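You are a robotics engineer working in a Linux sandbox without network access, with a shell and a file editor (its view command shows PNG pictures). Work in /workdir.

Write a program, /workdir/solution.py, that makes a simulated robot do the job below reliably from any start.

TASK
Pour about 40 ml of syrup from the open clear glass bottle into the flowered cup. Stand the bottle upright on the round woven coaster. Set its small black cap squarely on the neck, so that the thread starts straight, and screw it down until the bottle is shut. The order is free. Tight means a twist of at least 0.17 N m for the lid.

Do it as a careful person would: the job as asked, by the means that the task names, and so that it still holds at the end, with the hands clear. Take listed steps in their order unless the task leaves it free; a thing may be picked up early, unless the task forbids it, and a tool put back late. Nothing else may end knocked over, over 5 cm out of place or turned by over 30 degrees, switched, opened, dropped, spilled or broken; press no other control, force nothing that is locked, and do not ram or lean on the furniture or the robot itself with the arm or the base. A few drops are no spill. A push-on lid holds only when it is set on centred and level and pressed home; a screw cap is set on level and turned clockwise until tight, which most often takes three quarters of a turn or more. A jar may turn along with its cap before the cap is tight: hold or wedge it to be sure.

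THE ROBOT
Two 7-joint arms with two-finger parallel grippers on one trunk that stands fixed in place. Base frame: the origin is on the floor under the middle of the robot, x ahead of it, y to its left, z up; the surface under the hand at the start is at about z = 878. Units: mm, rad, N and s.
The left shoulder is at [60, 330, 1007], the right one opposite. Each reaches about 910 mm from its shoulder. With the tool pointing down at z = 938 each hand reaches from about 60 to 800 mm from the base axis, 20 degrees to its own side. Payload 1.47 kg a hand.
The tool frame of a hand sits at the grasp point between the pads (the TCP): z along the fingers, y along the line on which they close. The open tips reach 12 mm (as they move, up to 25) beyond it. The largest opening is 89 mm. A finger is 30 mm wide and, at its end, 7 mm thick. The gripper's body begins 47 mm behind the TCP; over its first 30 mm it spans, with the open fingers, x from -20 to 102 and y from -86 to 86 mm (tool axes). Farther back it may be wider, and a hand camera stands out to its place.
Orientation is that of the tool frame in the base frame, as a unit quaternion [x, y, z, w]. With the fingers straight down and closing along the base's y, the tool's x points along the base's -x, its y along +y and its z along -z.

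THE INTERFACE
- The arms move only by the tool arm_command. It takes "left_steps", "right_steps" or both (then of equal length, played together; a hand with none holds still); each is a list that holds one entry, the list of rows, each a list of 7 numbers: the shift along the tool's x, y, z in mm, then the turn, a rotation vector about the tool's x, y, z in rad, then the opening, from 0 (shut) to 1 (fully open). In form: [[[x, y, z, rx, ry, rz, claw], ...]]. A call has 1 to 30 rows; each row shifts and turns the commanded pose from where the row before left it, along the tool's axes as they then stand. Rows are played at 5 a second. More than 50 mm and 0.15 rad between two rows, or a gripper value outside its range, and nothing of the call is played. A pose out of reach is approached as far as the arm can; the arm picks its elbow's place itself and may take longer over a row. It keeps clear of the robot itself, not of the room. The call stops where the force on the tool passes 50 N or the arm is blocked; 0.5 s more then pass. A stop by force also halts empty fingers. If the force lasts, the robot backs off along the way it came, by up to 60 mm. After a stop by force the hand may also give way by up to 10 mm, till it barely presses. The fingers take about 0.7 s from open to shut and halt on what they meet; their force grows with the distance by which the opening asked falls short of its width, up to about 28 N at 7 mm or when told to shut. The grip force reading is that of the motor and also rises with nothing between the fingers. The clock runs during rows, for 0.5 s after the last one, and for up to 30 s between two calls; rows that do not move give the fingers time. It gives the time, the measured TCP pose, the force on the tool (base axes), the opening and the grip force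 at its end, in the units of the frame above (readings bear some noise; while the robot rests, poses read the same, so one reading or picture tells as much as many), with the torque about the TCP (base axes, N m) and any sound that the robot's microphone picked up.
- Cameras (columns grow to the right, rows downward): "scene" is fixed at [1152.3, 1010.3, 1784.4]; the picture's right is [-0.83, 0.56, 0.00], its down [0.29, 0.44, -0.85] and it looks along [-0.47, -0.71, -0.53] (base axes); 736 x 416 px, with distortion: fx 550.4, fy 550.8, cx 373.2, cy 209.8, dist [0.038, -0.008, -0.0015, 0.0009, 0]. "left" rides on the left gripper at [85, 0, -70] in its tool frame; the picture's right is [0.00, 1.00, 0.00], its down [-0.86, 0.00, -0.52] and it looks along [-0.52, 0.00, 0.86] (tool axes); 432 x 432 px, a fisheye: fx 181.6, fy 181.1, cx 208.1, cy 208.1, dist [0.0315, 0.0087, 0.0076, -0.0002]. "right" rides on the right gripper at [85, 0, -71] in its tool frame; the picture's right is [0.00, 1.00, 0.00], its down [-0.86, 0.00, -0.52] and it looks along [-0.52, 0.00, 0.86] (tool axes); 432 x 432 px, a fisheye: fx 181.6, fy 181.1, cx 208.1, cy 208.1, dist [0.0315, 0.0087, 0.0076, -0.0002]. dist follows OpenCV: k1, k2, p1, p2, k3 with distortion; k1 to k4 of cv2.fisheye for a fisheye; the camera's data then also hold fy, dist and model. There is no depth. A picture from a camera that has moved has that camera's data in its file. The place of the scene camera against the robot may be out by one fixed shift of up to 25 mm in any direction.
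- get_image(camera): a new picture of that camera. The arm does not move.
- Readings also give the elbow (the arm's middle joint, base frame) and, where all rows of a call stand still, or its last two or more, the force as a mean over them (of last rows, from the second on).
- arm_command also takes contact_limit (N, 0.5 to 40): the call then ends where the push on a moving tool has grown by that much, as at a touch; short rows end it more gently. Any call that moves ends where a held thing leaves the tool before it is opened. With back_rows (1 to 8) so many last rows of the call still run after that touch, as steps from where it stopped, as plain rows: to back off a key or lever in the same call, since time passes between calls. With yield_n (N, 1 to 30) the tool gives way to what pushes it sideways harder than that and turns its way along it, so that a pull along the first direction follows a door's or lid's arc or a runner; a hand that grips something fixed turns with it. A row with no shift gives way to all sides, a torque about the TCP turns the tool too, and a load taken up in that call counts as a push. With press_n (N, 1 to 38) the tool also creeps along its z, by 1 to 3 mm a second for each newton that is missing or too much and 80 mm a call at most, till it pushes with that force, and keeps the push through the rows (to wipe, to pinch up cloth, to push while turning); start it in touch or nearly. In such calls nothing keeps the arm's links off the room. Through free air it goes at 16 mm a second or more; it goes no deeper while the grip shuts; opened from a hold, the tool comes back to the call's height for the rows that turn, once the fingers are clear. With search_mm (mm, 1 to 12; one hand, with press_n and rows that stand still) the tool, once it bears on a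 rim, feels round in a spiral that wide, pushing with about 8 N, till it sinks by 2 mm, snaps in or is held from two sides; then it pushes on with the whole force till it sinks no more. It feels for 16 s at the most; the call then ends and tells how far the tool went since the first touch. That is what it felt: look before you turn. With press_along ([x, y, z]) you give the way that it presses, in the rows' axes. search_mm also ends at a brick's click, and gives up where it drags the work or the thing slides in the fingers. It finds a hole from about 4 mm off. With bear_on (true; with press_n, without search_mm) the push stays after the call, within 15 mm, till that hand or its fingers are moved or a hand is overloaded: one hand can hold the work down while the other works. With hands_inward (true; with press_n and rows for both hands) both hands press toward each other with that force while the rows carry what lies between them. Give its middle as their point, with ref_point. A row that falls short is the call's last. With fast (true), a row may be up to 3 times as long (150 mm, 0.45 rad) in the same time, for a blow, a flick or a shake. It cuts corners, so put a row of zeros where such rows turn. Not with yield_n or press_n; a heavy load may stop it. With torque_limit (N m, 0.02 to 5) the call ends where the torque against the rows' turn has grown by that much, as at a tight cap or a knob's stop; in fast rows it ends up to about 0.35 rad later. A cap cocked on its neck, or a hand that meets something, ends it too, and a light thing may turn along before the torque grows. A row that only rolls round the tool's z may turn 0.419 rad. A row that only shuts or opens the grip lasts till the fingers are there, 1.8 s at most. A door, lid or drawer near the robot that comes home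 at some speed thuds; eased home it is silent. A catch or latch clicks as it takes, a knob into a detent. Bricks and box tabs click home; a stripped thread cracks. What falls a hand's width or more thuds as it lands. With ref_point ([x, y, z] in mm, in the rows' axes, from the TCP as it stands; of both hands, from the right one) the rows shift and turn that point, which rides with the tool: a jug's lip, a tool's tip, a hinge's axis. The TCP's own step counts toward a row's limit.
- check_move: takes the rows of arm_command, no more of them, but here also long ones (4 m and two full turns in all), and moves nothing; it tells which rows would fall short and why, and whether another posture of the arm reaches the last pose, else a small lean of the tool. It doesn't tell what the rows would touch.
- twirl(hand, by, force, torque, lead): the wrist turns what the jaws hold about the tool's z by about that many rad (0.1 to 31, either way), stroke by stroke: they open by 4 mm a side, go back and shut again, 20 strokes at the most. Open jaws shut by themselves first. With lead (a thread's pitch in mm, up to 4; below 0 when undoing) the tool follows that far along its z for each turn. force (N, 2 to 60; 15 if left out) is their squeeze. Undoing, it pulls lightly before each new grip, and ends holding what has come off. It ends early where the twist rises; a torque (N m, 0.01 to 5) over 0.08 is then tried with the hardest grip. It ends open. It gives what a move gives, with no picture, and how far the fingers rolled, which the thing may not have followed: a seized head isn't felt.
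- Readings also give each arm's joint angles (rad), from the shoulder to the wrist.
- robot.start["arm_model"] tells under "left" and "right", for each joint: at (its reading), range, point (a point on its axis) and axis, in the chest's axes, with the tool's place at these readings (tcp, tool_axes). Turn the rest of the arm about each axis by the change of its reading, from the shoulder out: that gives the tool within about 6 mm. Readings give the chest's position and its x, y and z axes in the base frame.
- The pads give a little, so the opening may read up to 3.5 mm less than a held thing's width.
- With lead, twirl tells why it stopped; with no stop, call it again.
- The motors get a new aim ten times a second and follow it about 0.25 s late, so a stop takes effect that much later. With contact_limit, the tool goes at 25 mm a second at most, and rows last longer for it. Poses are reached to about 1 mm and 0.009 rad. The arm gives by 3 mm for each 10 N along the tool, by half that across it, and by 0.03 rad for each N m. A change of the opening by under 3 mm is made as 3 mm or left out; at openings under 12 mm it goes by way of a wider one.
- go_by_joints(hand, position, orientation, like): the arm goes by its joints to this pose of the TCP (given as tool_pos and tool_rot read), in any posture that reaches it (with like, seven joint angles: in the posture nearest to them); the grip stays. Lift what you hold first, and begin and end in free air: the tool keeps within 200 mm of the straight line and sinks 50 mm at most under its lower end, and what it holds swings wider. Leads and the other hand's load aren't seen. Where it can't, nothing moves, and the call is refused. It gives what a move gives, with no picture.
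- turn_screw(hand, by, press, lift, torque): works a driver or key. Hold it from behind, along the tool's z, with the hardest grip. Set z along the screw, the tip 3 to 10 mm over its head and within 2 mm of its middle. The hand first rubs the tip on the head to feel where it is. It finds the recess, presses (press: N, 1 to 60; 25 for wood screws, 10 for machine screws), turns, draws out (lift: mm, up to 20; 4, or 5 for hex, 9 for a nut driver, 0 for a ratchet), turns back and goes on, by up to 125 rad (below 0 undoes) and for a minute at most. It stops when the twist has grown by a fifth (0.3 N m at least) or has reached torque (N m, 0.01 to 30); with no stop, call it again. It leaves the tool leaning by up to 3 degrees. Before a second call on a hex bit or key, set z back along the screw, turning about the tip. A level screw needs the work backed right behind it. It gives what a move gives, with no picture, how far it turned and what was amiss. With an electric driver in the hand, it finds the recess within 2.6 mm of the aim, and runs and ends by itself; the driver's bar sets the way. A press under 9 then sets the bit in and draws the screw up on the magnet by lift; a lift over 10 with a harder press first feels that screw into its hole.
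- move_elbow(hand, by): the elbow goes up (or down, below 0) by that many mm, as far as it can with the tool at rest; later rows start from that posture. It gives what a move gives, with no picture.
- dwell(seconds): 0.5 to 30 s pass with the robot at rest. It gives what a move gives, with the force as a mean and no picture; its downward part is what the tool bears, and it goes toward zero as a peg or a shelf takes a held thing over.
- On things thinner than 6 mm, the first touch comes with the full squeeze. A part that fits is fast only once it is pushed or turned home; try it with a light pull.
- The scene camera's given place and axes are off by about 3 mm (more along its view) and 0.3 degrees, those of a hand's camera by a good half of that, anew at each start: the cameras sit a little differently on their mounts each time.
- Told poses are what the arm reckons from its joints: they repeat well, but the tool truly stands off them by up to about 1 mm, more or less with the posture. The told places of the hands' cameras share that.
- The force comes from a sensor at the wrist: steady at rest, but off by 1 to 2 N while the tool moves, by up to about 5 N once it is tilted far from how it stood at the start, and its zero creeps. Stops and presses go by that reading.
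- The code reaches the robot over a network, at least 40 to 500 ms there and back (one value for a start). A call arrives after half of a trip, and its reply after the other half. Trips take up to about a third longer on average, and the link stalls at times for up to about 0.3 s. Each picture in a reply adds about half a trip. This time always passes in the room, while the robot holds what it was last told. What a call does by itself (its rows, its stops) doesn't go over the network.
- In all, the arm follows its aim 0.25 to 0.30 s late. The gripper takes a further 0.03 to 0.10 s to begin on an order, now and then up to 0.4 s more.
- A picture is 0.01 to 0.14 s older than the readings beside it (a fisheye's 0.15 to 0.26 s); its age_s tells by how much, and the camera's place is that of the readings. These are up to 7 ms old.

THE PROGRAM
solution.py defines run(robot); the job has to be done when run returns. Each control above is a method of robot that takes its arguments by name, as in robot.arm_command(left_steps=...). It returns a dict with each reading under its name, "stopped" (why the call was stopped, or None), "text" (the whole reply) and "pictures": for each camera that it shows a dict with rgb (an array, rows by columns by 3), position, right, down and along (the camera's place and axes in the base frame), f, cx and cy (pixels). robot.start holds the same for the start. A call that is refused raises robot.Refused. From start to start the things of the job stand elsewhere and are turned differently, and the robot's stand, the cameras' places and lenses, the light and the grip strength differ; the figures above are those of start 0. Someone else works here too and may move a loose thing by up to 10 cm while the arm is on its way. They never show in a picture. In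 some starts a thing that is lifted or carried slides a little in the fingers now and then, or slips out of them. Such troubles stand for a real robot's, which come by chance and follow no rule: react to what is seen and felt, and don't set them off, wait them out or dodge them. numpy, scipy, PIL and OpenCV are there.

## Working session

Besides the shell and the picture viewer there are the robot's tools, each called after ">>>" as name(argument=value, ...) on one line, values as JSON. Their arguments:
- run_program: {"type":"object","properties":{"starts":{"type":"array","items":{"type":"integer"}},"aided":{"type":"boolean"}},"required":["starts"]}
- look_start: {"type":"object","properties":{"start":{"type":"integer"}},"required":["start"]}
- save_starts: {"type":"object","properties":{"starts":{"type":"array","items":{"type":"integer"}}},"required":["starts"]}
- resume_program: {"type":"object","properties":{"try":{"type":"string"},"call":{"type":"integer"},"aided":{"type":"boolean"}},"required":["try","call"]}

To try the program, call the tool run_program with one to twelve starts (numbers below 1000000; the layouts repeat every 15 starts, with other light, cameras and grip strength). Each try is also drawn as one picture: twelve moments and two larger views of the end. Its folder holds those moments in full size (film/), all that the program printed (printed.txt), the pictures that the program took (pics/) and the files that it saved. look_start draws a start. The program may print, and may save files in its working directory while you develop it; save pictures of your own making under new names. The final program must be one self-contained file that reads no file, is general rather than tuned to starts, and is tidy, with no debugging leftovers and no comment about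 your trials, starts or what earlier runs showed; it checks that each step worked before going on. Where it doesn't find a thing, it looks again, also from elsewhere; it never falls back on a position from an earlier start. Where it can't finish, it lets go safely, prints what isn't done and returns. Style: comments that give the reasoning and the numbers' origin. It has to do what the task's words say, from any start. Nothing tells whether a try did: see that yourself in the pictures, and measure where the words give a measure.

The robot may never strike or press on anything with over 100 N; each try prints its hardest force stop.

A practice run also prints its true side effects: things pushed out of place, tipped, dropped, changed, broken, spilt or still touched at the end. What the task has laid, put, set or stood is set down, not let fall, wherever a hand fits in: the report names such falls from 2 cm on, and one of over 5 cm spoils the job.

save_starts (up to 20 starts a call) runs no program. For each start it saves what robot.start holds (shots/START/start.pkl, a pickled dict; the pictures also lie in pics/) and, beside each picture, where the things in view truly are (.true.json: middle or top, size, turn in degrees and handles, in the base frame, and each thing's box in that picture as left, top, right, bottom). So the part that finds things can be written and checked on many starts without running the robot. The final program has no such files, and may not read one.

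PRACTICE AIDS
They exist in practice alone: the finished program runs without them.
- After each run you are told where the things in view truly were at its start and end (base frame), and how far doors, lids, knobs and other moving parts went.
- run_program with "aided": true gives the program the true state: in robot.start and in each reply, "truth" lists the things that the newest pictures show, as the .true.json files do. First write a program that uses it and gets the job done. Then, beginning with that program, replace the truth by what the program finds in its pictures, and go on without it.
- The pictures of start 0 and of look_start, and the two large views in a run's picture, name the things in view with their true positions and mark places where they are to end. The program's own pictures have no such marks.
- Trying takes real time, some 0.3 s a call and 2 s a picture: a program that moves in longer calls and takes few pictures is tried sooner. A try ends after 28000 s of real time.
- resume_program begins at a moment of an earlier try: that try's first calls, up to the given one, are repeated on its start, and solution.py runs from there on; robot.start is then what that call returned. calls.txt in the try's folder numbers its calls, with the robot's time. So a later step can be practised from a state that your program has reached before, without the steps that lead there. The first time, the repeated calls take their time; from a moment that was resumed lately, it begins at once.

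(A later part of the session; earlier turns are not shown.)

```bash
cd /workdir; cat src/50_ways.py; cat dev/aid1.py dev/logger.py dev/lib.py dev/build.sh
```

```text
# ========================================================== ways with the bottle

# Where the bottle is to be brought, and the poses that must be possible from there.
Goal = namedtuple("Goal", "foot azimuth then cost side", defaults=(0,))


def held(foot, azimuth, height):
    """The hand with the upright bottle `height` over the table."""
    return (*side_grip(at(foot, TABLE + height), azimuth), LOADED)


def approach(foot, azimuth):
    """From high up to the grip, by way of two poses from which to look at the bottle.

    The first, 200 mm back, clears a bottle that was moved by 10 cm. The second is just
    short of it and pitched more, so that the camera sees the syrup against the table."""
    p, R = side_grip(foot, azimuth)
    far, near = p - 200 * R[:, 2], p - 60 * R[:, 2] + 10 * UP
    steep = tool_axes(azimuth, rad(45))
    return [(at(far, SAFE_Z), steep, FREE), (far, steep, FREE), (near, steep, CLOSE), (p, R, CLOSE)]


def retreat(foot, azimuth):
    p, R = side_grip(foot, azimuth)
    back = p - BACK_OFF * R[:, 2]
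    return [(p, R, LOADED), (back, R, CLOSE), (back + 120 * UP, R, CLOSE)]


def carries(shoulder, foot, azimuth, to_foot, to_azimuth):
    """Ways (poses, cost) for the upright bottle: low and straight, round the cup, or over it."""
    slant = (wrap(azimuth - azimuth_of(foot - shoulder)) + wrap(to_azimuth - azimuth_of(to_foot - shoulder))) / 2
    across = heading(azimuth_of(to_foot - foot) + np.pi / 2)
    for height, detour, cost in ((CARRY_H, 0, 0.0), (CARRY_H, 130, 0.6), (CARRY_H, -130, 0.6),
                                 (65, 0, 0.8),  # the camera passes over the cup
                                 (110, 0, 2.0)):  # the bottle does too
        middle = (foot + to_foot) / 2 + detour * across
        yield [held(foot, azimuth, height), held(middle, azimuth_of(middle - shoulder) + slant, height),
               held(to_foot, to_azimuth, height)], cost + apart(foot, to_foot) / 1000


def pour_pose(cup, azimuth, side, tilt):
    """The bottle rolled sideways by `tilt` degrees toward the cup.

    The lip comes to 5 mm short of the cup's middle, as the stream arcs forward, and to
    27 mm over the rim. The gripper is 86 mm wide each way, so it rolls over high up,
    clear of the cup wherever that is, and only then comes down beside it."""
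    toward = heading(azimuth + side * np.pi / 2)
    R = turn(np.cross(UP, toward) * rad(tilt)) @ tool_axes(azimuth, GRIP_PITCH)
    lip = R @ (HELD_FOOT + HELD_AXES @ [0, side * NECK_R, BOTTLE_H])
    aside = np.interp(tilt, (0, 45, 70), (POUR_OFFSET, POUR_OFFSET - 5, lip @ toward + 5))
    height = np.interp(tilt, (0, 45, DRY_TILT, 88), (CARRY_H + GRIP_H, 160, 160, 122))
    place = cup - aside * toward - GRIP_SHORT * heading(azimuth)
    return at(place, TABLE + max(height, CUP_H + 27 - lip[2])), R, LOADED


def pour_path(cup, goal, start, end):
    return [pour_pose(cup, goal.azimuth, goal.side, tilt)
            for tilt in np.linspace(start, end, 2 + int(abs(end - start) // 15))]


def cap_grip(azimuth, pitch):
    """Tool axes for gripping the cap, and the middle of its rim as seen from the TCP.

    The cap's axis passes 7 mm behind the ends of the fingers, whose lowest corner
    (they are 30 mm wide) stays TIP_GAP over the table."""
    R = tool_axes(azimuth, pitch)
    return R, (TIP - 7) * R[:, 2] - (TIP_GAP + 7 * np.sin(pitch) + 15 * abs(np.cos(pitch))) * UP

CAPS=[(630,-200),(530,-100),(630,-300),(580,-150)]
def find_things(views,table,near):
    T=ROBOT.truth
    if 'cap' in near and 'cap' not in T: print('no cap in truth',[(t['name'],t['centre']) for t in ROBOT.log[-1][3].get('truth',[])])
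    return {n:at(T[n]['centre'],TABLE) for n in near if n in T}
def fit_bottle(views,table,near,y): t=ROBOT.truth['bottle']; return at(t['centre'],TABLE),rad(t['yaw'])
TILTS=[87,89,90.5,92,93.5,95]; LV=[110,105,100,95,90,85,70]
def read_level(view,*a):
    b=ROBOT.job.body; print('gauge',b.width('left'),ROBOT.truth['bottle']); return (LV.pop(0) if LV else 70)
def next_tilt(*a): return TILTS.pop(0)
def locate_held_cap(view,guess,slid):
    p,R=view.tool_pose; t=ROBOT.truth['cap']; c=R.T@(np.array(t['centre'])-11*UP-p); print('held cap',guess,c,t); return guess+[0,0,c[2]-guess[2]]*np.array(abs(c[2]-guess[2])>2)
def locate_neck(view,near): t=ROBOT.truth['bottle']; print('neck',near,t); return at(t['centre'],TABLE)
_bc=Body.call
def _call(self,control,**kw):
    if control=='dwell' and kw['seconds']==RUN_TIME and os.environ.get('X','1'):
        out=[]
        for k in range(4):
            r=_bc(self,'dwell',seconds=0.7); out.append(r['left_mean force'][2])
            if k==0: self.robot.get_image(camera='right')
        print('flow',r['time'],out,ROBOT.truth['bottle']['tilt'],ROBOT.truth['bottle']['centre']); return r
    return _bc(self,control,**kw)
Body.call=_call

import pickle, traceback, sys, os
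np.set_printoptions(precision=2, suppress=True, linewidth=200)
NAMES={'syrup bottle':'bottle','floral cup':'cup','woven coaster':'coaster','lid':'cap'}
class Logged:
    def __init__(s, robot): s._r=robot; s.start=robot.start; s.Refused=robot.Refused; s.log=[]; s.truth={}; s.job=None; s.last=None; s._note(robot.start)
    def _note(s,r):
        for t in r.get('truth',[]):
            if t['name'] in NAMES and t['centre'][0]<990: s.truth[NAMES[t['name']]]=t
    def __getattr__(s,name):
        def f(**kw):
            st='>'.join(x.name for x in traceback.extract_stack() if x.name not in ('f','call','attempt','run','<module>','<lambda>') and 'solution' in x.filename)
            r=getattr(s._r,name)(**kw); b=s.job and s.job.body
            s.log.append((name,(st,b and b.carrier,b and {k:v.copy() for k,v in b.places.items()}),kw,dict(r))); s._note(r)
            if (r.get('stopped') and 'contact_limit' not in kw) or name=='twirl' or 'search_mm' in kw or 'short' in r['text'][:300]:
                print(' ',len(s.log),r.get('time'),st,name,r.get('stopped'),{k:v for k,v in r.items() if not k.startswith(('left','right','chest','stopped')) and k not in('text','truth','pictures','stopped','time')}, r['text'][:200] if name=='check_move' else '')
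            return r
        return f
    def save(s): pickle.dump((dict(s.start),s.log),open('log.pkl','wb'))
_job_init=Job.__init__
def _ji(self,robot): _job_init(self,robot); robot.job=self
Job.__init__=_ji
_run=run
def run(robot):
    global ROBOT
    ROBOT=robot=Logged(robot)
    try: _run(robot)
    except Exception: traceback.print_exc(file=sys.stdout)
    finally:
        robot.save(); print('calls',len(robot.log),'time',robot.job.body.now['time'])
import pickle,sys,time,glob,json,os
os.chdir('/workdir')
for f in sorted(glob.glob('src/*.py')): exec(compile(open(f).read(),f,'exec'))
np.set_printoptions(precision=2, suppress=True, linewidth=200)
NAMES={'syrup bottle':'bottle','floral cup':'cup','woven coaster':'coaster','lid':'cap'}
class Dummy: pass
def body_of(s):
    r=Dummy(); r.start=s; return Body(r)
def view_of(b,pic,h): return View(pic,b.pose(h),b.width(h),b.balls(OTHER[h]))
def truth_of(l): return {NAMES[t['name']]:t for t in l if t['name'] in NAMES and t['centre'][0]<990}
def shot(i):
    s=pickle.load(open(f'shots/{i}/start.pkl','rb')); b=body_of(s); T={}
    for f in glob.glob(f'shots/{i}/pics/*.true.json'):
        t=json.load(open(f)); T.update(truth_of(t if isinstance(t,list) else t['things']))
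    return s,[view_of(b,s['pictures'][h],h) for h in HANDS],T
def show(ims,cols,name='s'):
    ims=[np.nan_to_num(np.asarray(i,np.float32),nan=0).clip(0,255).astype(np.uint8) for i in ims]
    ims=[np.dstack([i]*3) if i.ndim==2 else i for i in ims]
    H=max(i.shape[0] for i in ims)+2; W=max(i.shape[1] for i in ims)+2
    o=np.full(((len(ims)+cols-1)//cols*H,cols*W,3),60,np.uint8)
    for k,i in enumerate(ims): o[k//cols*H:k//cols*H+i.shape[0],k%cols*W:k%cols*W+i.shape[1]]=i
    cv2.imwrite(f'pics/{name}.png',o[:,:,::-1])
def label(im,text):
    im=np.ascontiguousarray(np.nan_to_num(im).clip(0,255).astype(np.uint8))
    if im.ndim==2: im=np.dstack([im]*3)
    cv2.putText(im,str(text),(2,11),0,0.4,(0,255,0),1); return im
def views_of(run):
    "[(tag, hand, view, truth, readings)] of a logged run"
    s,log=pickle.load(open(f'{run}/log.pkl','rb')); b=body_of(s); out=[]; T=truth_of(s.get('truth',[]))
    for n,tag,kw,r in log:
        if 'left_tool_pos' in r: b.now=r
        if n=='get_image' and kw['camera']!='scene':
            T={**T,**truth_of(r.get('truth',[]))}; b.carrier=tag[1] if isinstance(tag,tuple) else None
            out.append((tag,kw['camera'],view_of(b,r['pictures'][kw['camera']],kw['camera']),T,b.now))
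    return out
#!/bin/bash
# usage: build.sh [extra files]   -> solution.py
cd /workdir; cat src/*.py "$@" > solution.py; python3 -m py_compile solution.py
```

```bash
cd /workdir; cat src/60_job.py
```

```text
# ======================================================================= the job

class Job:
    def __init__(self, robot):
        self.body = Body(robot)
        self.places = self.body.places
        self.table = None
        self.yaw = 0.0  # of the standing bottle's long axis
        self.views = []  # the close pictures that its place and yaw come from
        self.holder = None  # the hand that is shut on the bottle
        self.full = self.left = None  # ml in the bottle at first and now
        self.last_pulse = None
        self.cap_in_hand = None  # the middle of its rim from the TCP, while the right hand has it
        self.bad_spots = []
        self.ready_for_cap = False

    # ---- looking

    def survey(self, names):
        """Look over the whole table, from ever new places, until the named things are found."""
        body, views = self.body, []
        hands = [hand for hand in HANDS if hand != self.holder]
        for x, y, azimuth in ((520, 170, -40), (400, 200, 10), (640, 300, -90), (520, 60, -10)):
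            for hand in hands:
                side = SIDE[hand]
                if y < 150 and OTHER[hand] in hands:
                    body.park(OTHER[hand])
                try:
                    body.go_to_one_of(hand, [(np.array([x, side * y, SAFE_Z + 30]),
                                              tool_axes(side * rad(azimuth + more), rad(pitch)), abs(more) / 20)
                                             for more in (0, -20, 20) for pitch in (80, 65)])
                except Setback:
                    continue
                views.append(body.picture(hand))
            self.table = self.table or find_table(views)
            found = find_things(views, self.table, names) if self.table else {}
            self.places.update(found, **{"tray": self.table.tray} if self.table else {})
            if set(names) <= set(found):
                return
        raise Setback("cannot find the " + " and the ".join(sorted(set(names) - set(found))))

    def observe(self, hand, name):
        """Take a picture and note where things now stand. Gives it if it shows `name`."""
        view = self.body.picture(hand)
        near = {thing: place for thing, place in self.places.items()
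                if thing == name or thing in ("cup", "cap", "coaster") and apart(view.lens, place) < 400}
        found = find_things([view], self.table, near)
        for thing, place in found.items():
            if thing == name or apart(place, self.places[thing]) > 15:
                self.places[thing] = place
        return view if name in found else None

    def look(self, hand, name, aside=0.0, others_way=()):
        """See a thing from close by, where it is now: from several sides, and searching if need be."""
        height, distance = {"bottle": (30, 330), "cup": (CUP_H, 320), "cap": (10, 260), "coaster": (0, 320)}[name]
        for attempt, more in enumerate((0, 50, -50, 0, 50, -50)):
            if attempt == 3 or name not in self.places:
                self.survey([name])
            place = self.places[name]
            azimuth = azimuth_of(place - self.body.arms[hand].shoulder) - SIDE[hand] * rad(aside + more)
            self.body.take_vantage(hand, place + height * UP, distance, azimuth, others_way)
            view = self.observe(hand, name)
            if view and apart(place, self.places[name]) < 60:  # else look again, with it in the middle
                return view
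        raise Setback(f"cannot get a good look at the {name}")

    def inspect_bottle(self):
        """Its place and the way its oval is turned, from two sides."""
        hand = "left" if self.places["bottle"][1] > 0 else "right"
        self.body.park(OTHER[hand])
        self.views = [self.look(hand, "bottle", 45)]
        first = self.places["bottle"]
        self.views.append(self.look(hand, "bottle", -15))
        if apart(first, self.places["bottle"]) > 15:
            del self.views[0]
        self.places["bottle"], self.yaw = fit_bottle(self.views, self.table, self.places["bottle"], None)

    def is_bare(self, spot, radius):
        """Whether there is nothing but table within `radius` of a spot."""
        sizes = {"cup": HANDLE_REACH, "cap": CAP_R, "coaster": COASTER_R}
        return self.table.margin(spot) > radius and all(
            apart(spot, self.places[name]) > radius + sizes[name] for name in sizes if name in self.places)

    def free_spots(self, step):
        """Places on the table with room for the bottle and the fingers round it."""
        return [spot for spot in grid((340, 820), (-480, 480), step, TABLE).reshape(-1, 3) if self.is_bare(spot, 55)]

    # ---- taking, carrying and setting down the bottle

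    def close_in(self, hand, azimuth, stage):
        """Go to a pose of the approach and take the bottle's place afresh from there."""
        body, expected = self.body, self.places["bottle"]
        body.move(hand, [approach(expected, azimuth)[stage]], 30.0)
        view = self.observe(hand, "bottle")
        if not view or apart(expected, self.places["bottle"]) > 20:
            body.move(hand, [approach(expected, azimuth)[1]], 30.0)
            raise Setback("the bottle is not where it was")
        self.views.append(view)
        self.places["bottle"], self.yaw = fit_bottle(self.views, self.table, self.places["bottle"], self.yaw)

    def shut_on_bottle(self, hand, azimuth):
        self.body.move(hand, [side_grip(self.places["bottle"], azimuth)], 20.0)
        self.holder = hand
        if not 2 * BOTTLE_B - 6 < self.body.grip(hand, 0) < 2 * BOTTLE_A + 4:
            self.release()
            raise Setback("the fingers did not shut on the bottle")

    def grasp(self, hand, azimuth):
        for stage in (1, 2):
            self.close_in(hand, azimuth, stage)
        self.shut_on_bottle(hand, azimuth)

    def regrip(self):
        """Let the standing bottle settle and grip it anew, which undoes any sag in the fingers."""
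        azimuth = self.body.azimuth("left")
        self.holder, self.views, self.yaw = None, [], azimuth
        self.body.grip("left", FULL_OPENING)
        self.close_in("left", azimuth, 2)
        self.shut_on_bottle("left", azimuth)

    def foot(self):
        """The place on the table under the upright bottle in the hand."""
        p, R = self.body.pose(self.holder)
        return at(p + R @ HELD_FOOT, TABLE)

    def carry(self, poses):
        if not self.body.carrier:
            self.body.carrier = self.holder
            del self.places["bottle"]
        self.body.move(self.holder, poses, 20.0, 0.08)  # 100 mm/s: the syrup does not slosh

    def set_down(self):
        """Lower the bottle until what is under it takes the weight."""
        body, hand = self.body, self.holder
        if body.pose(hand)[0][2] > TABLE + CARRY_H + GRIP_H + 5:
            self.carry([held(self.foot(), body.azimuth(hand), CARRY_H)])
        if not body.lower(hand, CARRY_H + 10, 4.0):
            raise Setback("the bottle did not touch down")
        self.places["bottle"], body.carrier = self.foot(), None

    def release(self):
        """Open the hand and draw it back along the fingers."""
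        body, hand = self.body, self.holder
        self.places.setdefault("bottle", self.foot())
        self.holder = body.carrier = None
        body.grip(hand, FULL_OPENING)
        body.shift(hand, -BACK_OFF * body.pose(hand)[1][:, 2])

    def put_aside(self):
        """Stand the bottle on the nearest free spot and let go of it."""
        body, hand = self.body, self.holder
        if body.carrier:
            foot, azimuth = self.foot(), body.azimuth(hand)
            routes = [Route(way + retreat(spot, azimuth), cost + apart(foot, spot) / 100, way)
                      for spot in sorted(self.free_spots(40), key=lambda spot: apart(foot, spot))[:20]
                      for way, cost in carries(body.arms[hand].shoulder, foot, azimuth, spot, azimuth)]
            self.carry(body.begin(body.plans(hand, routes, False)).about)
            self.set_down()
        self.release()

    def onward(self, foot, azimuth, goals):
        """The left hand's routes from a grip on the bottle to the goals and beyond."""
        return [Route(way + goal.then, cost + goal.cost, (way, goal)) for goal in goals for way, cost
                in carries(self.body.arms["left"].shoulder, foot, azimuth, goal.foot, goal.azimuth)]

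    def taking_routes(self, foot, azimuth, goals, cost, about):
        return [Route(approach(foot, azimuth) + route.poses, route.cost + cost, about)
                for route in self.onward(foot, azimuth, goals)]

    def restage(self, goals):
        """Plans for either hand to stand the bottle, turned, where the left hand can take it well.

        For this short way the fingers may also shut askew on the oval."""
        body, foot, plans = self.body, self.places["bottle"], []
        shoulder = body.arms["left"].shoulder
        stages = [(spot, azimuth_of(spot - shoulder) - rad(slant)) for spot in self.free_spots(55)
                  if 420 < apart(spot, shoulder) < 820 for slant in (-20, 5, 30, 55)]
        routes = [Route(approach(*stage), apart(foot, stage[0]) / 400, stage) for stage in stages]
        routes = [route for stage in body.shortlist("left", routes, 50, ignore=["bottle"])
                  for route in self.taking_routes(*stage, goals[:3], apart(foot, stage[0]) / 400, stage)]
        stages = body.shortlist("left", routes, 24, ignore=["bottle"])
        for hand in HANDS:
            grips = [(self.yaw + askew, 3 * abs(np.sin(askew))) for askew in rad(np.arange(0, 360, 15))]
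            routes = [Route(approach(foot, grip[0]) + [held(foot, grip[0], CARRY_H)], grip[1], grip) for grip in grips]
            routes = [Route(approach(foot, azimuth) + way + retreat(spot, end), grip_cost + cost + rank / 10,
                            (hand, azimuth, spot, end))
                      for azimuth, grip_cost in body.shortlist(hand, routes, 4)
                      for rank, (spot, yaw) in enumerate(stages)
                      for end in azimuth + yaw - self.yaw + np.array([0, np.pi])
                      for way, cost in carries(body.arms[hand].shoulder, foot, azimuth, spot, end)]
            plans += body.plans(hand, routes, True)
        return plans

    def take_bottle(self, make_goals):
        """Get the bottle into the left hand, along its long axis, in a posture fit for the goals."""
        body = self.body
        for restaged in range(3):
            self.inspect_bottle()
            for hand in HANDS:
                body.park(hand)
            goals = make_goals()
            routes = [route for end, askew in product((0, 180), (0, 10, -10))
                      for route in self.taking_routes(self.places["bottle"], self.yaw + rad(end + askew), goals,
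                                                      abs(askew) / 10, self.yaw + rad(end + askew))]
            direct = body.plans("left", routes, True)
            detours = [] if direct and direct[0].cost < 7 + 3 * restaged else self.restage(goals)
            if not detours:
                return self.grasp("left", body.begin(direct).about)
            hand, azimuth, spot, end = body.begin(detours).about
            self.grasp(hand, azimuth)
            routes = [Route(way + retreat(spot, end), cost, way)
                      for way, cost in carries(body.arms[hand].shoulder, self.foot(), azimuth, spot, end)]
            self.carry(body.begin(body.plans(hand, routes, False)).about)
            self.set_down()
            self.release()
        raise Setback("no good grip on the bottle")

    def bring_bottle(self, make_goals):
        """Carry the bottle in the left hand to one of the goals, and give that goal."""
        body = self.body
        for _ in range(3):
            if self.holder != "left":
                self.take_bottle(make_goals)
            body.park("right")
            try:
                route = body.begin(body.plans("left", self.onward(self.foot(), body.azimuth("left"), make_goals()), False))
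            except Setback:  # not from this posture: take it anew
                self.put_aside()
                continue
            way, goal = route.about
            self.carry(way)
            return goal
        raise Setback("no clear way for the bottle")

    def best_goals(self, goals):
        routes = [Route([held(goal.foot, goal.azimuth, CARRY_H)] + goal.then, goal.cost, goal) for goal in goals]
        return self.body.shortlist("left", routes, 12, ignore=["bottle"])

    # ---- pouring

    def pouring_goals(self):
        """Spots beside the cup where the bottle can stand, with bare table behind it to read the level against."""
        cup, goals = self.places["cup"], []
        for azimuth, side in product(rad(np.arange(-180, 180, 10)), (1, -1)):
            foot = cup - POUR_OFFSET * heading(azimuth + side * np.pi / 2)
            if self.is_bare(foot, 50):
                spoilt = sum(not self.is_bare(foot + heading(azimuth) * ahead, 22) for ahead in (90, 130, 170, 210))
                goal = Goal(foot, azimuth, [], 2.5 * spoilt, side)
                goal.then.extend([held(foot, azimuth, 0)] + approach(foot, azimuth)[2:] + pour_path(cup, goal, 0, MAX_TILT))
                goals.append(goal)
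        return self.best_goals(goals)

    def pulse(self, goal, tilt):
        """Tip the bottle over the cup to `tilt` degrees, let it run, and bring it upright."""
        body, cup = self.body, self.places["cup"]
        try:
            self.carry(pour_path(cup, goal, 0, DRY_TILT))
            if not self.observe("right", "cup") or apart(cup, self.places["cup"]) > 20:
                raise Setback("the cup is not under the lip")
            cup = self.places["cup"]
            body.move("left", pour_path(cup, goal, DRY_TILT, tilt), 10.0, 0.04)
            body.call("dwell", seconds=RUN_TIME)
            body.move("left", pour_path(cup, goal, tilt, DRY_TILT), 10.0, 0.08)  # the last drop falls meanwhile
        finally:
            leaning = np.degrees(np.arccos(min((body.pose("left")[1] @ HELD_AXES)[2, 2], 1)))
            self.carry(pour_path(cup, goal, leaning, 0))

    def pour(self):
        """Pour in short pulses and read the level after each, so as to creep up on the amount."""
        self.look("right", "cup")
        goal = self.bring_bottle(self.pouring_goals)
        planned = self.places["cup"]
        self.set_down()
        self.look("right", "cup", others_way=goal.then)
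        if apart(planned, self.places["cup"]) > 15:
            raise Setback("the cup has been moved")
        for _ in range(8):
            self.regrip()
            self.left = read_level(self.views[-1], self.places["bottle"], self.yaw)
            self.full = self.full or self.left
            missing = AMOUNT - (self.full - self.left)
            if missing < 3:
                return
            self.last_pulse = next_tilt(self.left, missing, self.last_pulse)
            self.pulse(goal, self.last_pulse)
            self.set_down()
        raise Setback("the syrup does not run")

    # ---- capping

    def capping_goals(self):
        """Spots that the right hand reaches from above, with the left arm clear of the cap."""
        left, right = (self.body.arms[hand].shoulder for hand in HANDS)
        cap, goals = self.places["cap"], []
        for spot, slant in product(self.free_spots(35), rad((10, -20, -45, -70))):
            azimuth = azimuth_of(spot - left) + slant
            clear = min(apart(spot - heading(azimuth) * back, cap) for back in range(0, 400, 40))
            if 290 < apart(spot, right) < 490 and clear > 125 and all(apart(spot, bad) > 50 for bad in self.bad_spots):
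                cost = max(190 - clear, 0) / 25 + max(apart(spot, right) - 440, 0) / 30 + apart(spot, cap) / 400
                goals.append(Goal(spot, azimuth, [held(spot, azimuth, 0)] + approach(spot, azimuth)[2:], cost))
        return self.best_goals(goals)

    def cap_routes(self):
        """From over the cap down to it, and with it onto the neck; pitched where it lies too far out."""
        cap, mouth = self.places["cap"], self.places["bottle"] + BOTTLE_H * UP
        shoulder = self.body.arms["right"].shoulder
        routes = []
        for pitch, azimuth, swivel in product((90, 75, 60), rad(np.arange(0, 360, 30)), rad((0, 45, -45))):
            (R, rim), (R2, rim2) = cap_grip(azimuth, rad(pitch)), cap_grip(azimuth + swivel, rad(pitch))
            p, p2 = cap - rim, mouth - rim2
            # High up the arm reaches less far, so it draws in as it rises.
            inward = -heading(azimuth_of(p - shoulder)) * max(apart(p, shoulder) - 470, 0)
            there = [(at(p + inward * 1.5, SAFE_Z), R, FREE), (p + 75 * UP, R, FREE), (p, R, FREE)]
            onward = [(p + 60 * UP, R, FREE), (at(p + inward, p2[2] + HOVER), R, FREE), (p2 + HOVER * UP, R2, CLOSE)]
            routes.append(Route(there + onward + [(p2 - OVERLAP * UP, R2, CLOSE)],
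                                (90 - pitch) / 10 + abs(swivel), (R, rim, onward)))
        return routes

    def pick_cap(self):
        """Take the cap from above and bring it over the neck."""
        body = self.body
        self.look("right", "cap")
        plans = body.plans("right", self.cap_routes(), True, ignore=["cap"])
        if not plans:
            self.bad_spots.append(self.places["bottle"])
            self.ready_for_cap = False
            raise Setback("the cap cannot be reached with the bottle here")
        R, rim, onward = body.begin(plans).about
        body.grip("right", 62)
        expected = self.places["cap"]
        body.move("right", [(expected - rim + 75 * UP, R)])
        if not self.observe("right", "cap") or apart(expected, self.places["cap"]) > 15:
            raise Setback("the cap is not where it was")
        p = self.places["cap"] - rim
        body.move("right", [(p + 28 * UP, R)], 20.0)
        # The tips feel for the table; a touch much sooner is on the cap itself.
        touched = body.lower("right", 40, 3.0, 3.0)
        if not touched or body.pose("right")[0][2] > p[2] + 5:
            body.shift("right", 60 * UP)
            raise Setback("the fingers did not go down round the cap")
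        body.move("right", [(at(p, body.pose("right")[0][2] + TIP_GAP), R)])
        if abs(body.grip("right", 0) - 2 * CAP_R) > 4:
            body.grip("right", 62)
            body.shift("right", 60 * UP)
            raise Setback("the fingers did not shut on the cap")
        self.cap_in_hand = R.T @ rim
        del self.places["cap"]
        body.move("right", onward[:1], 20.0)
        self.cap_in_hand = locate_held_cap(body.picture("right"), self.cap_in_hand, slid=False)
        body.move("right", onward[1:], 25.0, 0.1)

    def seat_cap(self):
        """Line the cap up with the neck in one picture, so that the camera's error cancels, and set it on."""
        body = self.body
        for height in (HOVER, 10):
            view = body.picture("right")
            self.cap_in_hand = locate_held_cap(view, self.cap_in_hand, slid=True)
            mouth = locate_neck(view, self.places["bottle"]) + BOTTLE_H * UP
            R = body.pose("right")[1]
            body.move("right", [(mouth + min(height - 4, 10) * UP - R @ self.cap_in_hand, R)], 10.0)

        def rim():
            return body.pose("right")[0] + R @ self.cap_in_hand

        body.lower("right", rim()[2] - mouth[2] + OVERLAP + 8, 3.0)
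        if rim()[2] > mouth[2] - OVERLAP + 6:  # it sits on the lip: feel for the way in
            body.play("right", body.still("right", 8), press_n=6, search_mm=5, press_along=(R.T @ -UP).tolist())
        rim = rim()
        if rim[2] > mouth[2] - OVERLAP + 6:
            body.shift("right", (mouth[2] + HOVER - rim[2]) * UP)
            raise Setback("the cap did not go over the neck")
        self.cap_in_hand = None
        body.grip("right", 56)
        return at(rim, mouth[2])

    def screw_cap(self, mouth):
        body = self.body
        R = tool_axes(body.azimuth("right"), np.pi / 2)
        body.move("right", [(mouth + 8 * UP, R)], 10.0)  # the pads then cover the cap but not the collar
        rolled = 0.0
        for _ in range(3):
            reply = body.call("twirl", hand="right", by=6.0, force=15, torque=TIGHT, lead=PITCH)
            rolled += reply["fingers rolled"]
            if "torque" in (reply["stopped"] or ""):
                break
        else:
            raise GiveUp("the cap does not get tight")
        body.grip("right", 70)
        body.shift("right", 50 * UP)
        body.grip("right", FULL_OPENING)

    def cap(self):
        if self.cap_in_hand is None:
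            self.look("right", "cap")
            if not self.ready_for_cap:
                self.bring_bottle(self.capping_goals)
                self.set_down()
                self.regrip()
                self.ready_for_cap = True
            self.pick_cap()
        self.screw_cap(self.seat_cap())

    # ---- the coaster

    def coaster_goals(self):
        coaster = self.places["coaster"]
        return self.best_goals([Goal(coaster, azimuth, [held(coaster, azimuth, 65)]
                                     + retreat(coaster + COASTER_H * UP, azimuth), 0.0)
                                for azimuth in rad(np.arange(-180, 180, 15))])

    def stand_on_coaster(self):
        body = self.body
        self.look("right", "coaster")
        goal = self.bring_bottle(self.coaster_goals)
        self.carry([held(goal.foot, goal.azimuth, 65)])  # high enough to see under it
        self.look("right", "coaster")
        coaster = self.places["coaster"]
        if apart(coaster, goal.foot) > 25:
            raise Setback("the coaster has been moved")
        body.park("right")
        self.carry([held(coaster, goal.azimuth, CARRY_H)])
        self.set_down()
        self.release()
        if not self.observe("left", "bottle") or apart(self.places["bottle"], coaster) > 15:
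            raise Setback("the bottle is not on the coaster")

    # ---- when something goes wrong

    def recover(self):
        """Bring what is known in line with what the hands really hold."""
        body = self.body
        if self.holder and body.width(self.holder) < 2 * BOTTLE_B - 8:
            self.release()
        if self.holder == "right":
            self.put_aside()
        if self.cap_in_hand is not None and body.width("right") < 2 * CAP_R - 6:
            self.cap_in_hand = None
        if self.cap_in_hand is None:
            body.grip("right", FULL_OPENING)

    def attempt(self, step):
        for _ in range(6):
            try:
                self.recover()
                return step()
            except Setback as setback:
                print(f"Setback: {setback}.")
        raise GiveUp("too many setbacks")


def run(robot):
    job = Job(robot)
    job.attempt(lambda: job.survey(["bottle", "cup", "cap", "coaster"]))
    for step in (job.pour, job.cap, job.stand_on_coaster):
        job.attempt(step)
    for hand in HANDS:
        job.body.park(hand)
```

```bash
cd /workdir; cat solution.py | head -60; sed -n 84,96p runs/010_start13/calls.txt | cut -c1-200; cat dev/tr.py; cat runs/010_start13/printed.txt | cut -c1-260
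```

```text
import numpy as np
from scipy.spatial.transform import Rotation
rows=[[-12.884614312565294, 0.04512659535469767, -7.749671919762486, -0.0014372146692928805, -0.0004826580899068634, 0.0006264455183166493, 0.0], [-12.888318950113627, 0.06433268500634397, -7.743373502738399, -0.0014372146692928761, -0.00048265808990683384, 0.0006264455183166219, 0.0], [-12.892008511133149, 0.08353201739576278, -7.737045702854945, -0.001437214669292834, -0.0004826580899068986, 0.0006264455183166866, 0.0], [-3.207501495497896, 0.4629629629629844, -1.8518518518518792, 0.03636102608321514, -2.5067158941395614e-17, -0.06297914459146589, 0.0], [-3.228155120581375, 0.19263571801832666, -1.863776227853462, 0.03636102608321521, 2.365645302694478e-17, -0.06297914459146585, 0.0], [-3.231744179890431, -0.07870983142452821, -1.8658483722117885, 0.03636102608321518, 3.624429041742915e-17, -0.06297914459146586, 0.0], [-3.2182497010597464, -0.3496393075855742, -1.858057331226319, 0.0363610260832152, -7.87824995301005e-17, -0.06297914459146595, 0.0], [-3.1877430181525774, -0.6187205321172691, -1.8404442896376687, 0.03636102608321522, 3.363991026767377e-18, -0.06297914459146584, 0.0], [-3.1403853945770455, -0.8845310968379508, -1.8131023529182684, 0.03636102608321515, 4.123601903779364e-17, -0.06297914459146597, 0.0], [-3.0764271706212023, -1.1456658828189334, -1.7761760551004722, 0.036361026083215245, -2.6152317337127022e-17, -0.06297914459146581, 0.0], [-2.9962064401122346, -1.4007444880767594, -1.7298605947464174, 0.036361026083215196, 1.0927545045015319e-16, -0.06297914459146602, 0.0], [-2.90014726319622, -1.648418524608085, -1.674400803095936, 0.0363610260832152, -2.1486136235481953e-17, -0.06297914459146585, 0.0], [-3.3923210384632663, 1.4544843828531542, -1.9585574647343746, 0.036361026083215155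, 1.9532851123165414e-18, -0.06297914459146592, 0.0], [-3.4748763153385944, 1.1660304376089614, -2.0062207760613697, 0.03636102608321518, -4.253820911267135e-17, -0.0629791445914658, 0.0], [-3.539062817100333, 0.8714126612125332, -2.0432788701318496, 0.036361026083215196, -4.340633582925647e-19, -0.06297914459146595, 0.0], [-3.7500305756731516, 3.6334376095670455, -2.1650811623342245, 0.036361026083215224, 2.929927668474812e-17, -0.06297914459146585, 0.0], [-3.968748083234633, 3.3092133238917736, -2.29135777420133, 0.03636102608321517, 4.5902200139438735e-17, -0.06297914459146592, 0.0], [-4.16648612723925, 2.967495985275259, -2.4055218871364255, 0.036361026083215155, 2.365645302694478e-17, -0.06297914459146582, 0.0], [-1.4275986120995725, 0.8581281745603528, -0.8242244429903874, 0.03636102608321519, 4.74214218934627e-17, -0.06297914459146599, 0.0], [-1.4778219056163069, 0.736087119418111, -0.8532208750219774, 0.03636102608321519, 3.635280625700231e-17, -0.06297914459146588, 0.0], [-1.5202331863365237, 0.610154985131309, -0.8777070393623578, 0.03636102608321517, 4.3080788310537054e-17, -0.06297914459146597, 0.0]]
def run(robot):
    for row in rows:
        r=robot.arm_command(left_steps=[[row]])
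        t=[t for t in r['truth'] if t['name']=='syrup bottle'][0]
        R=Rotation.from_quat(r['left_tool_rot']).as_matrix()
        print(r['time'],r['left_tool_pos'][2],(R.T@(np.array(t['centre'])-r['left_tool_pos'])).round(),t['tilt'],r['left_grip_width'],r['left_finger_force'],r['stopped'])
84 150.7 s arm_command
85 151.9 s dwell
86 152.1 s get_image
87 153.9 s arm_command
88 155.9 s arm_command
89 160.8 s arm_command
90 162.0 s dwell
91 162.2 s get_image
92 164.9 s arm_command
93 166.3 s dwell
94 166.5 s get_image
95 168.0 s dwell
96 169.4 s dwell
exec(open('/workdir/dev/lib.py').read())
s,log=pickle.load(open(f'{sys.argv[1]}/log.pkl','rb')); lo,hi=(int(a) for a in sys.argv[2:4]); last=None; T={}
for i,(n,tag,kw,r) in enumerate(log,1):
    ch=''
    for k,t in truth_of(r.get('truth',[])).items():
        v=(t['centre'],t['yaw'],t['tilt'])
        if T.get(k)!=v: ch+=f' {k}{[int(x) for x in t["centre"]]}y{t["yaw"]:.0f}t{t["tilt"]}'; T[k]=v
    if lo<=i<=hi and (ch or n not in('dwell','check_move')):
        h=kw.get('hand') or kw.get('camera') or ('left' if 'left_steps' in kw else 'right')
        print(i,r.get('time',''),tag[0].replace('>_call','').replace('>move>play','')[-22:],n[:6],h[0],np.array(r.get(h+'_tool_pos',[])).round(),r.get(h+'_grip_width',''),r.get(h+'_finger_force',''),r.get(h+'_contact_force',''),'STOP' if r.get('stopped') else '',ch)
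gauge 51.5 {'name': 'syrup bottle', 'centre': [650.0, 101.0, 972.0], 'size': [75.0, 52.0, 183.0], 'yaw': 40.0, 'tilt': 0, 'foot_top_z': [880.0, 1063.0]}
flow 101.5 [-11.49, -11.5, -11.5, -11.5] 87 [626.0, 140.0, 1005.0]
gauge 51.5 {'name': 'syrup bottle', 'centre': [652.0, 102.0, 971.0], 'size': [75.0, 52.0, 183.0], 'yaw': 40.0, 'tilt': 0, 'foot_top_z': [880.0, 1063.0]}
flow 135.5 [-11.52, -11.51, -11.51, -11.52] 89 [624.0, 147.0, 1002.0]
gauge 51.5 {'name': 'syrup bottle', 'centre': [650.0, 100.0, 972.0], 'size': [75.0, 52.0, 183.0], 'yaw': 40.0, 'tilt': 0, 'foot_top_z': [880.0, 1063.0]}
flow 170.8 [-12.01, -12.0, -12.01, -12.01] 91 [643.0, 115.0, 1002.0]
gauge 51.5 {'name': 'syrup bottle', 'centre': [652.0, 102.0, 971.0], 'size': [75.0, 52.0, 183.0], 'yaw': 41.0, 'tilt': 0, 'foot_top_z': [880.0, 1063.0]}
flow 202.0 [-12.01, -12.02, -11.99, -11.98] 91 [622.0, 148.0, 1001.0]
gauge 51.5 {'name': 'syrup bottle', 'centre': [651.0, 102.0, 971.0], 'size': [75.0, 52.0, 183.0], 'yaw': 40.0, 'tilt': 0, 'foot_top_z': [880.0, 1063.0]}
flow 237.7 [-11.95, -11.94, -11.95, -11.95] 94 [643.0, 117.0, 1003.0]
gauge 51.5 {'name': 'syrup bottle', 'centre': [651.0, 104.0, 971.0], 'size': [75.0, 52.0, 183.0], 'yaw': 41.0, 'tilt': 0, 'foot_top_z': [880.0, 1063.0]}
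flow 269.2 [-11.97, -11.95, -11.93, -11.92] 94 [642.0, 120.0, 1004.0]
gauge 51.5 {'name': 'syrup bottle', 'centre': [653.0, 104.0, 971.0], 'size': [75.0, 52.0, 183.0], 'yaw': 41.0, 'tilt': 0, 'foot_top_z': [880.0, 1063.0]}
held cap [ 0.   0.  26.5] [ 0.64  0.55 25.4 ] {'name': 'lid', 'centre': [580.0, -151.0, 951.0], 'size': [36.0, 36.0, 22.0], 'yaw': -91.0, 'tilt': 0, 'foot_top_z': [940.0, 962.0]}
held cap [ 0.   0.  26.5] [ 0.99 -0.44 22.7 ] {'name': 'lid', 'centre': [446.0, -56.0, 1108.0], 'size': [36.0, 36.0, 22.0], 'yaw': -87.0, 'tilt': 0, 'foot_top_z': [1097.0, 1119.0]}
neck [445. -55. 880.] {'name': 'syrup bottle', 'centre': [445.0, -55.0, 971.0], 'size': [75.0, 52.0, 183.0], 'yaw': -31.0, 'tilt': 0, 'foot_top_z': [880.0, 1063.0]}
held cap [ 0.   0.  22.7] [ 1.03 -0.3  23.1 ] {'name': 'lid', 'centre': [446.0, -56.0, 1084.0], 'size': [36.0, 36.0, 22.0], 'yaw': -87.0, 'tilt': 0, 'foot_top_z': [1073.0, 1095.0]}
neck [445. -55. 880.] {'name': 'syrup bottle', 'centre': [445.0, -55.0, 971.0], 'size': [75.0, 52.0, 183.0], 'yaw': -31.0, 'tilt': 0, 'foot_top_z': [880.0, 1063.0]}
  205 384.3 cap>screw_cap>_call twirl the twist at the wrist rose to the torque asked for {'fingers rolled': 4.241, 'strokes': 4} 
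calls 234 time 430.7
```

>>> resume_program(try="010_start13", call=88, aided=true)

```text
start 13: the program ran to its end; ended at 176 s after 21 calls; force stops 0; side effects: syrup bottle tipped; syrup bottle is still touched; picture: runs/011_start13/film.png
truly, at the start (base frame, mm): syrup bottle middle [681.0, -244.0, 971.0], turned 3.0 degrees; floral cup middle [575.0, 231.0, 914.0], turned -121.0 degrees; woven coaster middle [411.0, -164.0, 883.0], turned 100.0 degrees; lid middle [580.0, -150.0, 891.0], turned -90.0 degrees
truly, at the end (base frame, mm): syrup bottle middle [630.0, 133.0, 1041.0], turned 31.0 degrees; floral cup middle [575.0, 231.0, 914.0], turned -121.0 degrees; woven coaster middle [411.0, -164.0, 883.0], turned 100.0 degrees; lid middle [580.0, -150.0, 891.0], turned -90.0 degrees
truly, parts that move: salt mill top turns from 0 (shut) to 360 (open) degrees: 0 at the start, 0 to 0 on the way, 0 at the end
156.8 971.2 [-3. -0.  4.] 0 51.8 0.0 None
157.7 984.4 [-3.  0.  5.] 1 51.5 27.8 None
158.7 999.9 [-3. -0.  5.] 1 51.5 28.3 None
159.6 1003.7 [-3.  0.  5.] 4 51.5 28.3 None
160.6 1007.1 [-4. -0.  4.] 8 51.5 28.0 None
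161.5 1011.0 [-3. -0.  6.] 12 51.5 27.6 None
162.4 1014.6 [-3. -1.  5.] 16 51.5 28.2 None
163.4 1018.6 [-3.  0.  5.] 21 51.5 28.3 None
164.3 1022.2 [-3. -1.  5.] 25 51.5 28.1 None
165.2 1025.9 [-3. -0.  5.] 29 51.5 28.1 None
166.2 1029.3 [-4. -0.  5.] 33 51.5 27.7 None
167.1 1033.2 [-4. -0.  5.] 37 51.5 28.2 None
168.1 1035.4 [-3. -1.  5.] 41 51.5 27.6 None
169.3 1037.0 [-3. -0.  5.] 46 51.5 27.9 None
170.4 1039.9 [-3.  0.  5.] 50 51.5 28.2 None
171.3 1040.0 [-3. -0.  5.] 54 51.5 27.8 None
172.3 1039.9 [-3.  0.  5.] 58 51.5 27.8 None
173.2 1039.9 [-3.  0.  5.] 62 51.5 27.9 None
174.2 1039.3 [-3. -1.  5.] 66 51.5 27.6 None
175.2 1040.3 [-3. -0.  4.] 70 51.5 28.2 None
176.1 1040.2 [-3.  0.  5.] 75 51.5 28.4 None
```

```bash
cd /workdir; python3 dev/tr.py runs/010_start13 84 165 | cut -c1-200
```

```text
84 150.7 pour>regrip>close_in arm_co l [600.  73. 995.] 89.0 0.0 [-0.5, -0.2, -3.9]  
86  ose_in>observe>picture get_im l []     
87 153.9 >regrip>shut_on_bottle arm_co l [646.  98. 955.] 89.0 0.0 [-0.8, -0.6, -5.5]  
88 155.9 ut_on_bottle>grip>play arm_co l [646.  98. 955.] 51.5 28.4 [-1.0, -0.3, -5.0]   bottle[650, 100, 972]y40t0
89 160.8 pour>pulse>carry arm_co l [ 625.  130. 1040.] 51.5 27.6 [-2.2, 0.2, -11.0]   bottle[642, 116, 1034]y33t75
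90 162.0 >pulse>observe>picture dwell r [ 359.   -6. 1264.] 89.0 0.1 [-0.2, 0.9, 0.7]   bottle[642, 116, 1035]y32t75
91  >pulse>observe>picture get_im r []     
92 164.9 pour>pulse arm_co l [ 626.  130. 1002.] 51.5 27.7 [-2.4, 0.0, -12.1]   bottle[643, 115, 1003]y30t91
93 166.3 pour>pulse dwell r [ 359.   -6. 1264.] 89.0 0.1 [-0.2, 0.8, 0.9]   bottle[643, 115, 1002]y30t91
94  pour>pulse get_im r []     
98 172.7 pour>pulse arm_co l [ 627.  130. 1040.] 51.5 27.8 [-2.0, 0.2, -11.1]   bottle[644, 115, 1035]y33t75
99 177.2 pour>pulse>carry arm_co l [ 645.   99. 1000.] 51.5 27.8 [-0.6, -0.3, -7.7]   bottle[651, 102, 979]y41t0
100 179.2 ur>set_down>lower>play arm_co l [645.  99. 993.] 51.5 27.3 [-1.0, -0.7, -5.4] STOP  bottle[652, 102, 972]y41t0
101 180.6 pour>regrip>grip>play arm_co l [645.  99. 993.] 89.0 0.1 [-1.0, -0.6, -5.3]   bottle[652, 102, 971]y41t0
102 181.9 pour>regrip>close_in arm_co l [600.  72. 995.] 89.0 0.0 [-0.6, -0.2, -3.7]  
104  ose_in>observe>picture get_im l []     
105 185.2 >regrip>shut_on_bottle arm_co l [646.  99. 954.] 89.0 0.0 [-1.3, -0.4, -4.9]  
106 187.1 ut_on_bottle>grip>play arm_co l [646.  99. 955.] 51.5 27.8 [-1.5, -0.8, -4.9]  
107 192.0 pour>pulse>carry arm_co l [ 626.  131. 1040.] 51.5 28.3 [-2.0, 0.1, -11.4]   bottle[624, 148, 1044]y33t75
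108 193.2 >pulse>observe>picture dwell r [ 359.   -6. 1264.] 89.0 0.0 [-0.1, 0.7, 0.6]   bottle[624, 147, 1045]y32t75
109  >pulse>observe>picture get_im r []     
110 196.1 pour>pulse arm_co l [ 626.  131. 1002.] 51.5 27.6 [-2.9, -0.1, -12.0]   bottle[622, 148, 1002]y30t91
111 197.5 pour>pulse dwell r [ 359.   -6. 1264.] 89.0 0.2 [0.0, 0.9, 0.6]   bottle[622, 148, 1001]y30t91
112  pour>pulse get_im r []     
116 204.0 pour>pulse arm_co l [ 626.  131. 1041.] 51.5 28.2 [-2.4, 0.3, -11.1]   bottle[623, 148, 1045]y33t75
117 208.6 pour>pulse>carry arm_co l [ 645.   98. 1000.] 51.5 27.7 [-1.1, -0.3, -7.4]   bottle[650, 101, 1016]y40t0
118 214.4 ur>set_down>lower>play arm_co l [645.  99. 955.] 51.5 27.7 [-1.1, -0.4, -5.1] STOP  bottle[651, 101, 972]y40t0
119 215.8 pour>regrip>grip>play arm_co l [645.  99. 955.] 89.0 0.0 [-1.0, -0.8, -4.8]   bottle[651, 102, 971]y40t0
120 217.3 pour>regrip>close_in arm_co l [600.  73. 995.] 89.0 0.1 [-0.1, -0.4, -3.5]  
122  ose_in>observe>picture get_im l []     
123 220.3 >regrip>shut_on_bottle arm_co l [647.  99. 955.] 89.0 0.1 [-1.2, -0.5, -4.7]  
124 222.2 ut_on_bottle>grip>play arm_co l [646.  99. 955.] 51.5 27.6 [-1.0, -0.8, -4.9]  
125 227.2 pour>pulse>carry arm_co l [ 626.  130. 1040.] 51.5 28.2 [-2.2, -0.3, -11.5]   bottle[643, 116, 1035]y33t75
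126 228.4 >pulse>observe>picture dwell r [ 359.   -6. 1264.] 89.0 0.0 [-0.2, 1.0, 0.7]   bottle[643, 116, 1034]y33t75
127  >pulse>observe>picture get_im r []     
128 231.8 pour>pulse arm_co l [ 626.  131. 1002.] 51.5 27.2 [-2.6, 0.2, -12.1]   bottle[643, 117, 1003]y29t94
129 233.2 pour>pulse dwell r [ 359.   -6. 1264.] 89.0 0.1 [-0.2, 0.9, 0.7]   bottle[643, 117, 1003]y30t94
130  pour>pulse get_im r []     
134 239.9 pour>pulse arm_co l [ 626.  130. 1040.] 51.5 27.3 [-1.9, 0.4, -11.5]   bottle[644, 113, 1034]y34t74
135 244.4 pour>pulse>carry arm_co l [ 645.   98. 1000.] 51.5 28.4 [-1.1, -0.3, -7.5]   bottle[650, 101, 976]y41t2
136 246.2 ur>set_down>lower>play arm_co l [645.  99. 996.] 51.5 27.7 [-0.8, -0.8, -7.1] STOP  bottle[651, 102, 972]y41t1
137 247.5 pour>regrip>grip>play arm_co l [645.  99. 996.] 89.0 0.0 [-1.0, -0.5, -4.7]   bottle[651, 104, 971]y41t0
138 248.8 pour>regrip>close_in arm_co l [600.  72. 995.] 89.0 0.1 [-0.4, -0.4, -3.3]  
140  ose_in>observe>picture get_im l []     
141 251.9 >regrip>shut_on_bottle arm_co l [646. 100. 955.] 89.0 0.0 [-1.2, -0.4, -4.7]  
142 253.8 ut_on_bottle>grip>play arm_co l [645. 101. 955.] 51.5 27.9 [-0.9, -0.4, -4.5]  
143 258.8 pour>pulse>carry arm_co l [ 626.  130. 1040.] 51.5 27.8 [-2.3, 0.2, -11.2]   bottle[643, 119, 1035]y33t74
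144 260.0 >pulse>observe>picture dwell r [ 359.   -6. 1264.] 89.0 0.0 [-0.1, 0.8, 0.8]   bottle[643, 119, 1035]y33t75
145  >pulse>observe>picture get_im r []     
146 263.3 pour>pulse arm_co l [ 625.  133. 1002.] 51.5 27.9 [-2.6, -0.3, -12.0]   bottle[642, 120, 1004]y30t94
148  pour>pulse get_im r []     
152 271.3 pour>pulse arm_co l [ 626.  130. 1040.] 51.5 27.9 [-2.6, 0.1, -11.5]   bottle[643, 118, 1035]y34t75
153 275.9 pour>pulse>carry arm_co l [644.  99. 999.] 51.5 27.9 [-0.8, -0.6, -8.0]   bottle[652, 103, 981]y41t1
154 278.1 ur>set_down>lower>play arm_co l [645.  99. 990.] 51.5 28.1 [-0.4, -0.2, -5.4] STOP  bottle[653, 103, 972]y40t1
155 279.4 pour>regrip>grip>play arm_co l [645.  99. 990.] 89.0 0.1 [-1.1, -0.5, -5.0]   bottle[653, 105, 971]y41t0
156 280.8 pour>regrip>close_in arm_co l [600.  74. 996.] 89.0 0.1 [-0.6, -0.1, -3.5]  
158  ose_in>observe>picture get_im l []     
159 283.8 >regrip>shut_on_bottle arm_co l [649. 102. 955.] 89.0 0.1 [-0.7, -0.4, -5.3]  
160 285.7 ut_on_bottle>grip>play arm_co l [648. 102. 955.] 51.5 27.5 [-0.6, -0.3, -5.2]   bottle[653, 104, 971]y41t0
161 287.4 recover>grip>play arm_co r [ 359.   -6. 1264.] 89.0 0.1 [0.1, 0.8, 0.7]   bottle[653, 105, 971]y41t0
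162  _one_of>begin>in_reach check_ r []      bottle[653, 104, 971]y41t0
163 291.4 e_vantage>go_to_one_of arm_co r [ 518. -172. 1047.] 89.0 0.1 [-0.2, 0.4, 0.4]   bottle[653, 104, 972]y41t0
164 292.6 p>look>observe>picture dwell r [ 518. -171. 1047.] 89.0 0.2 [0.2, 0.7, 0.8]   bottle[653, 104, 971]y41t0
165  p>look>observe>picture get_im r []     
```

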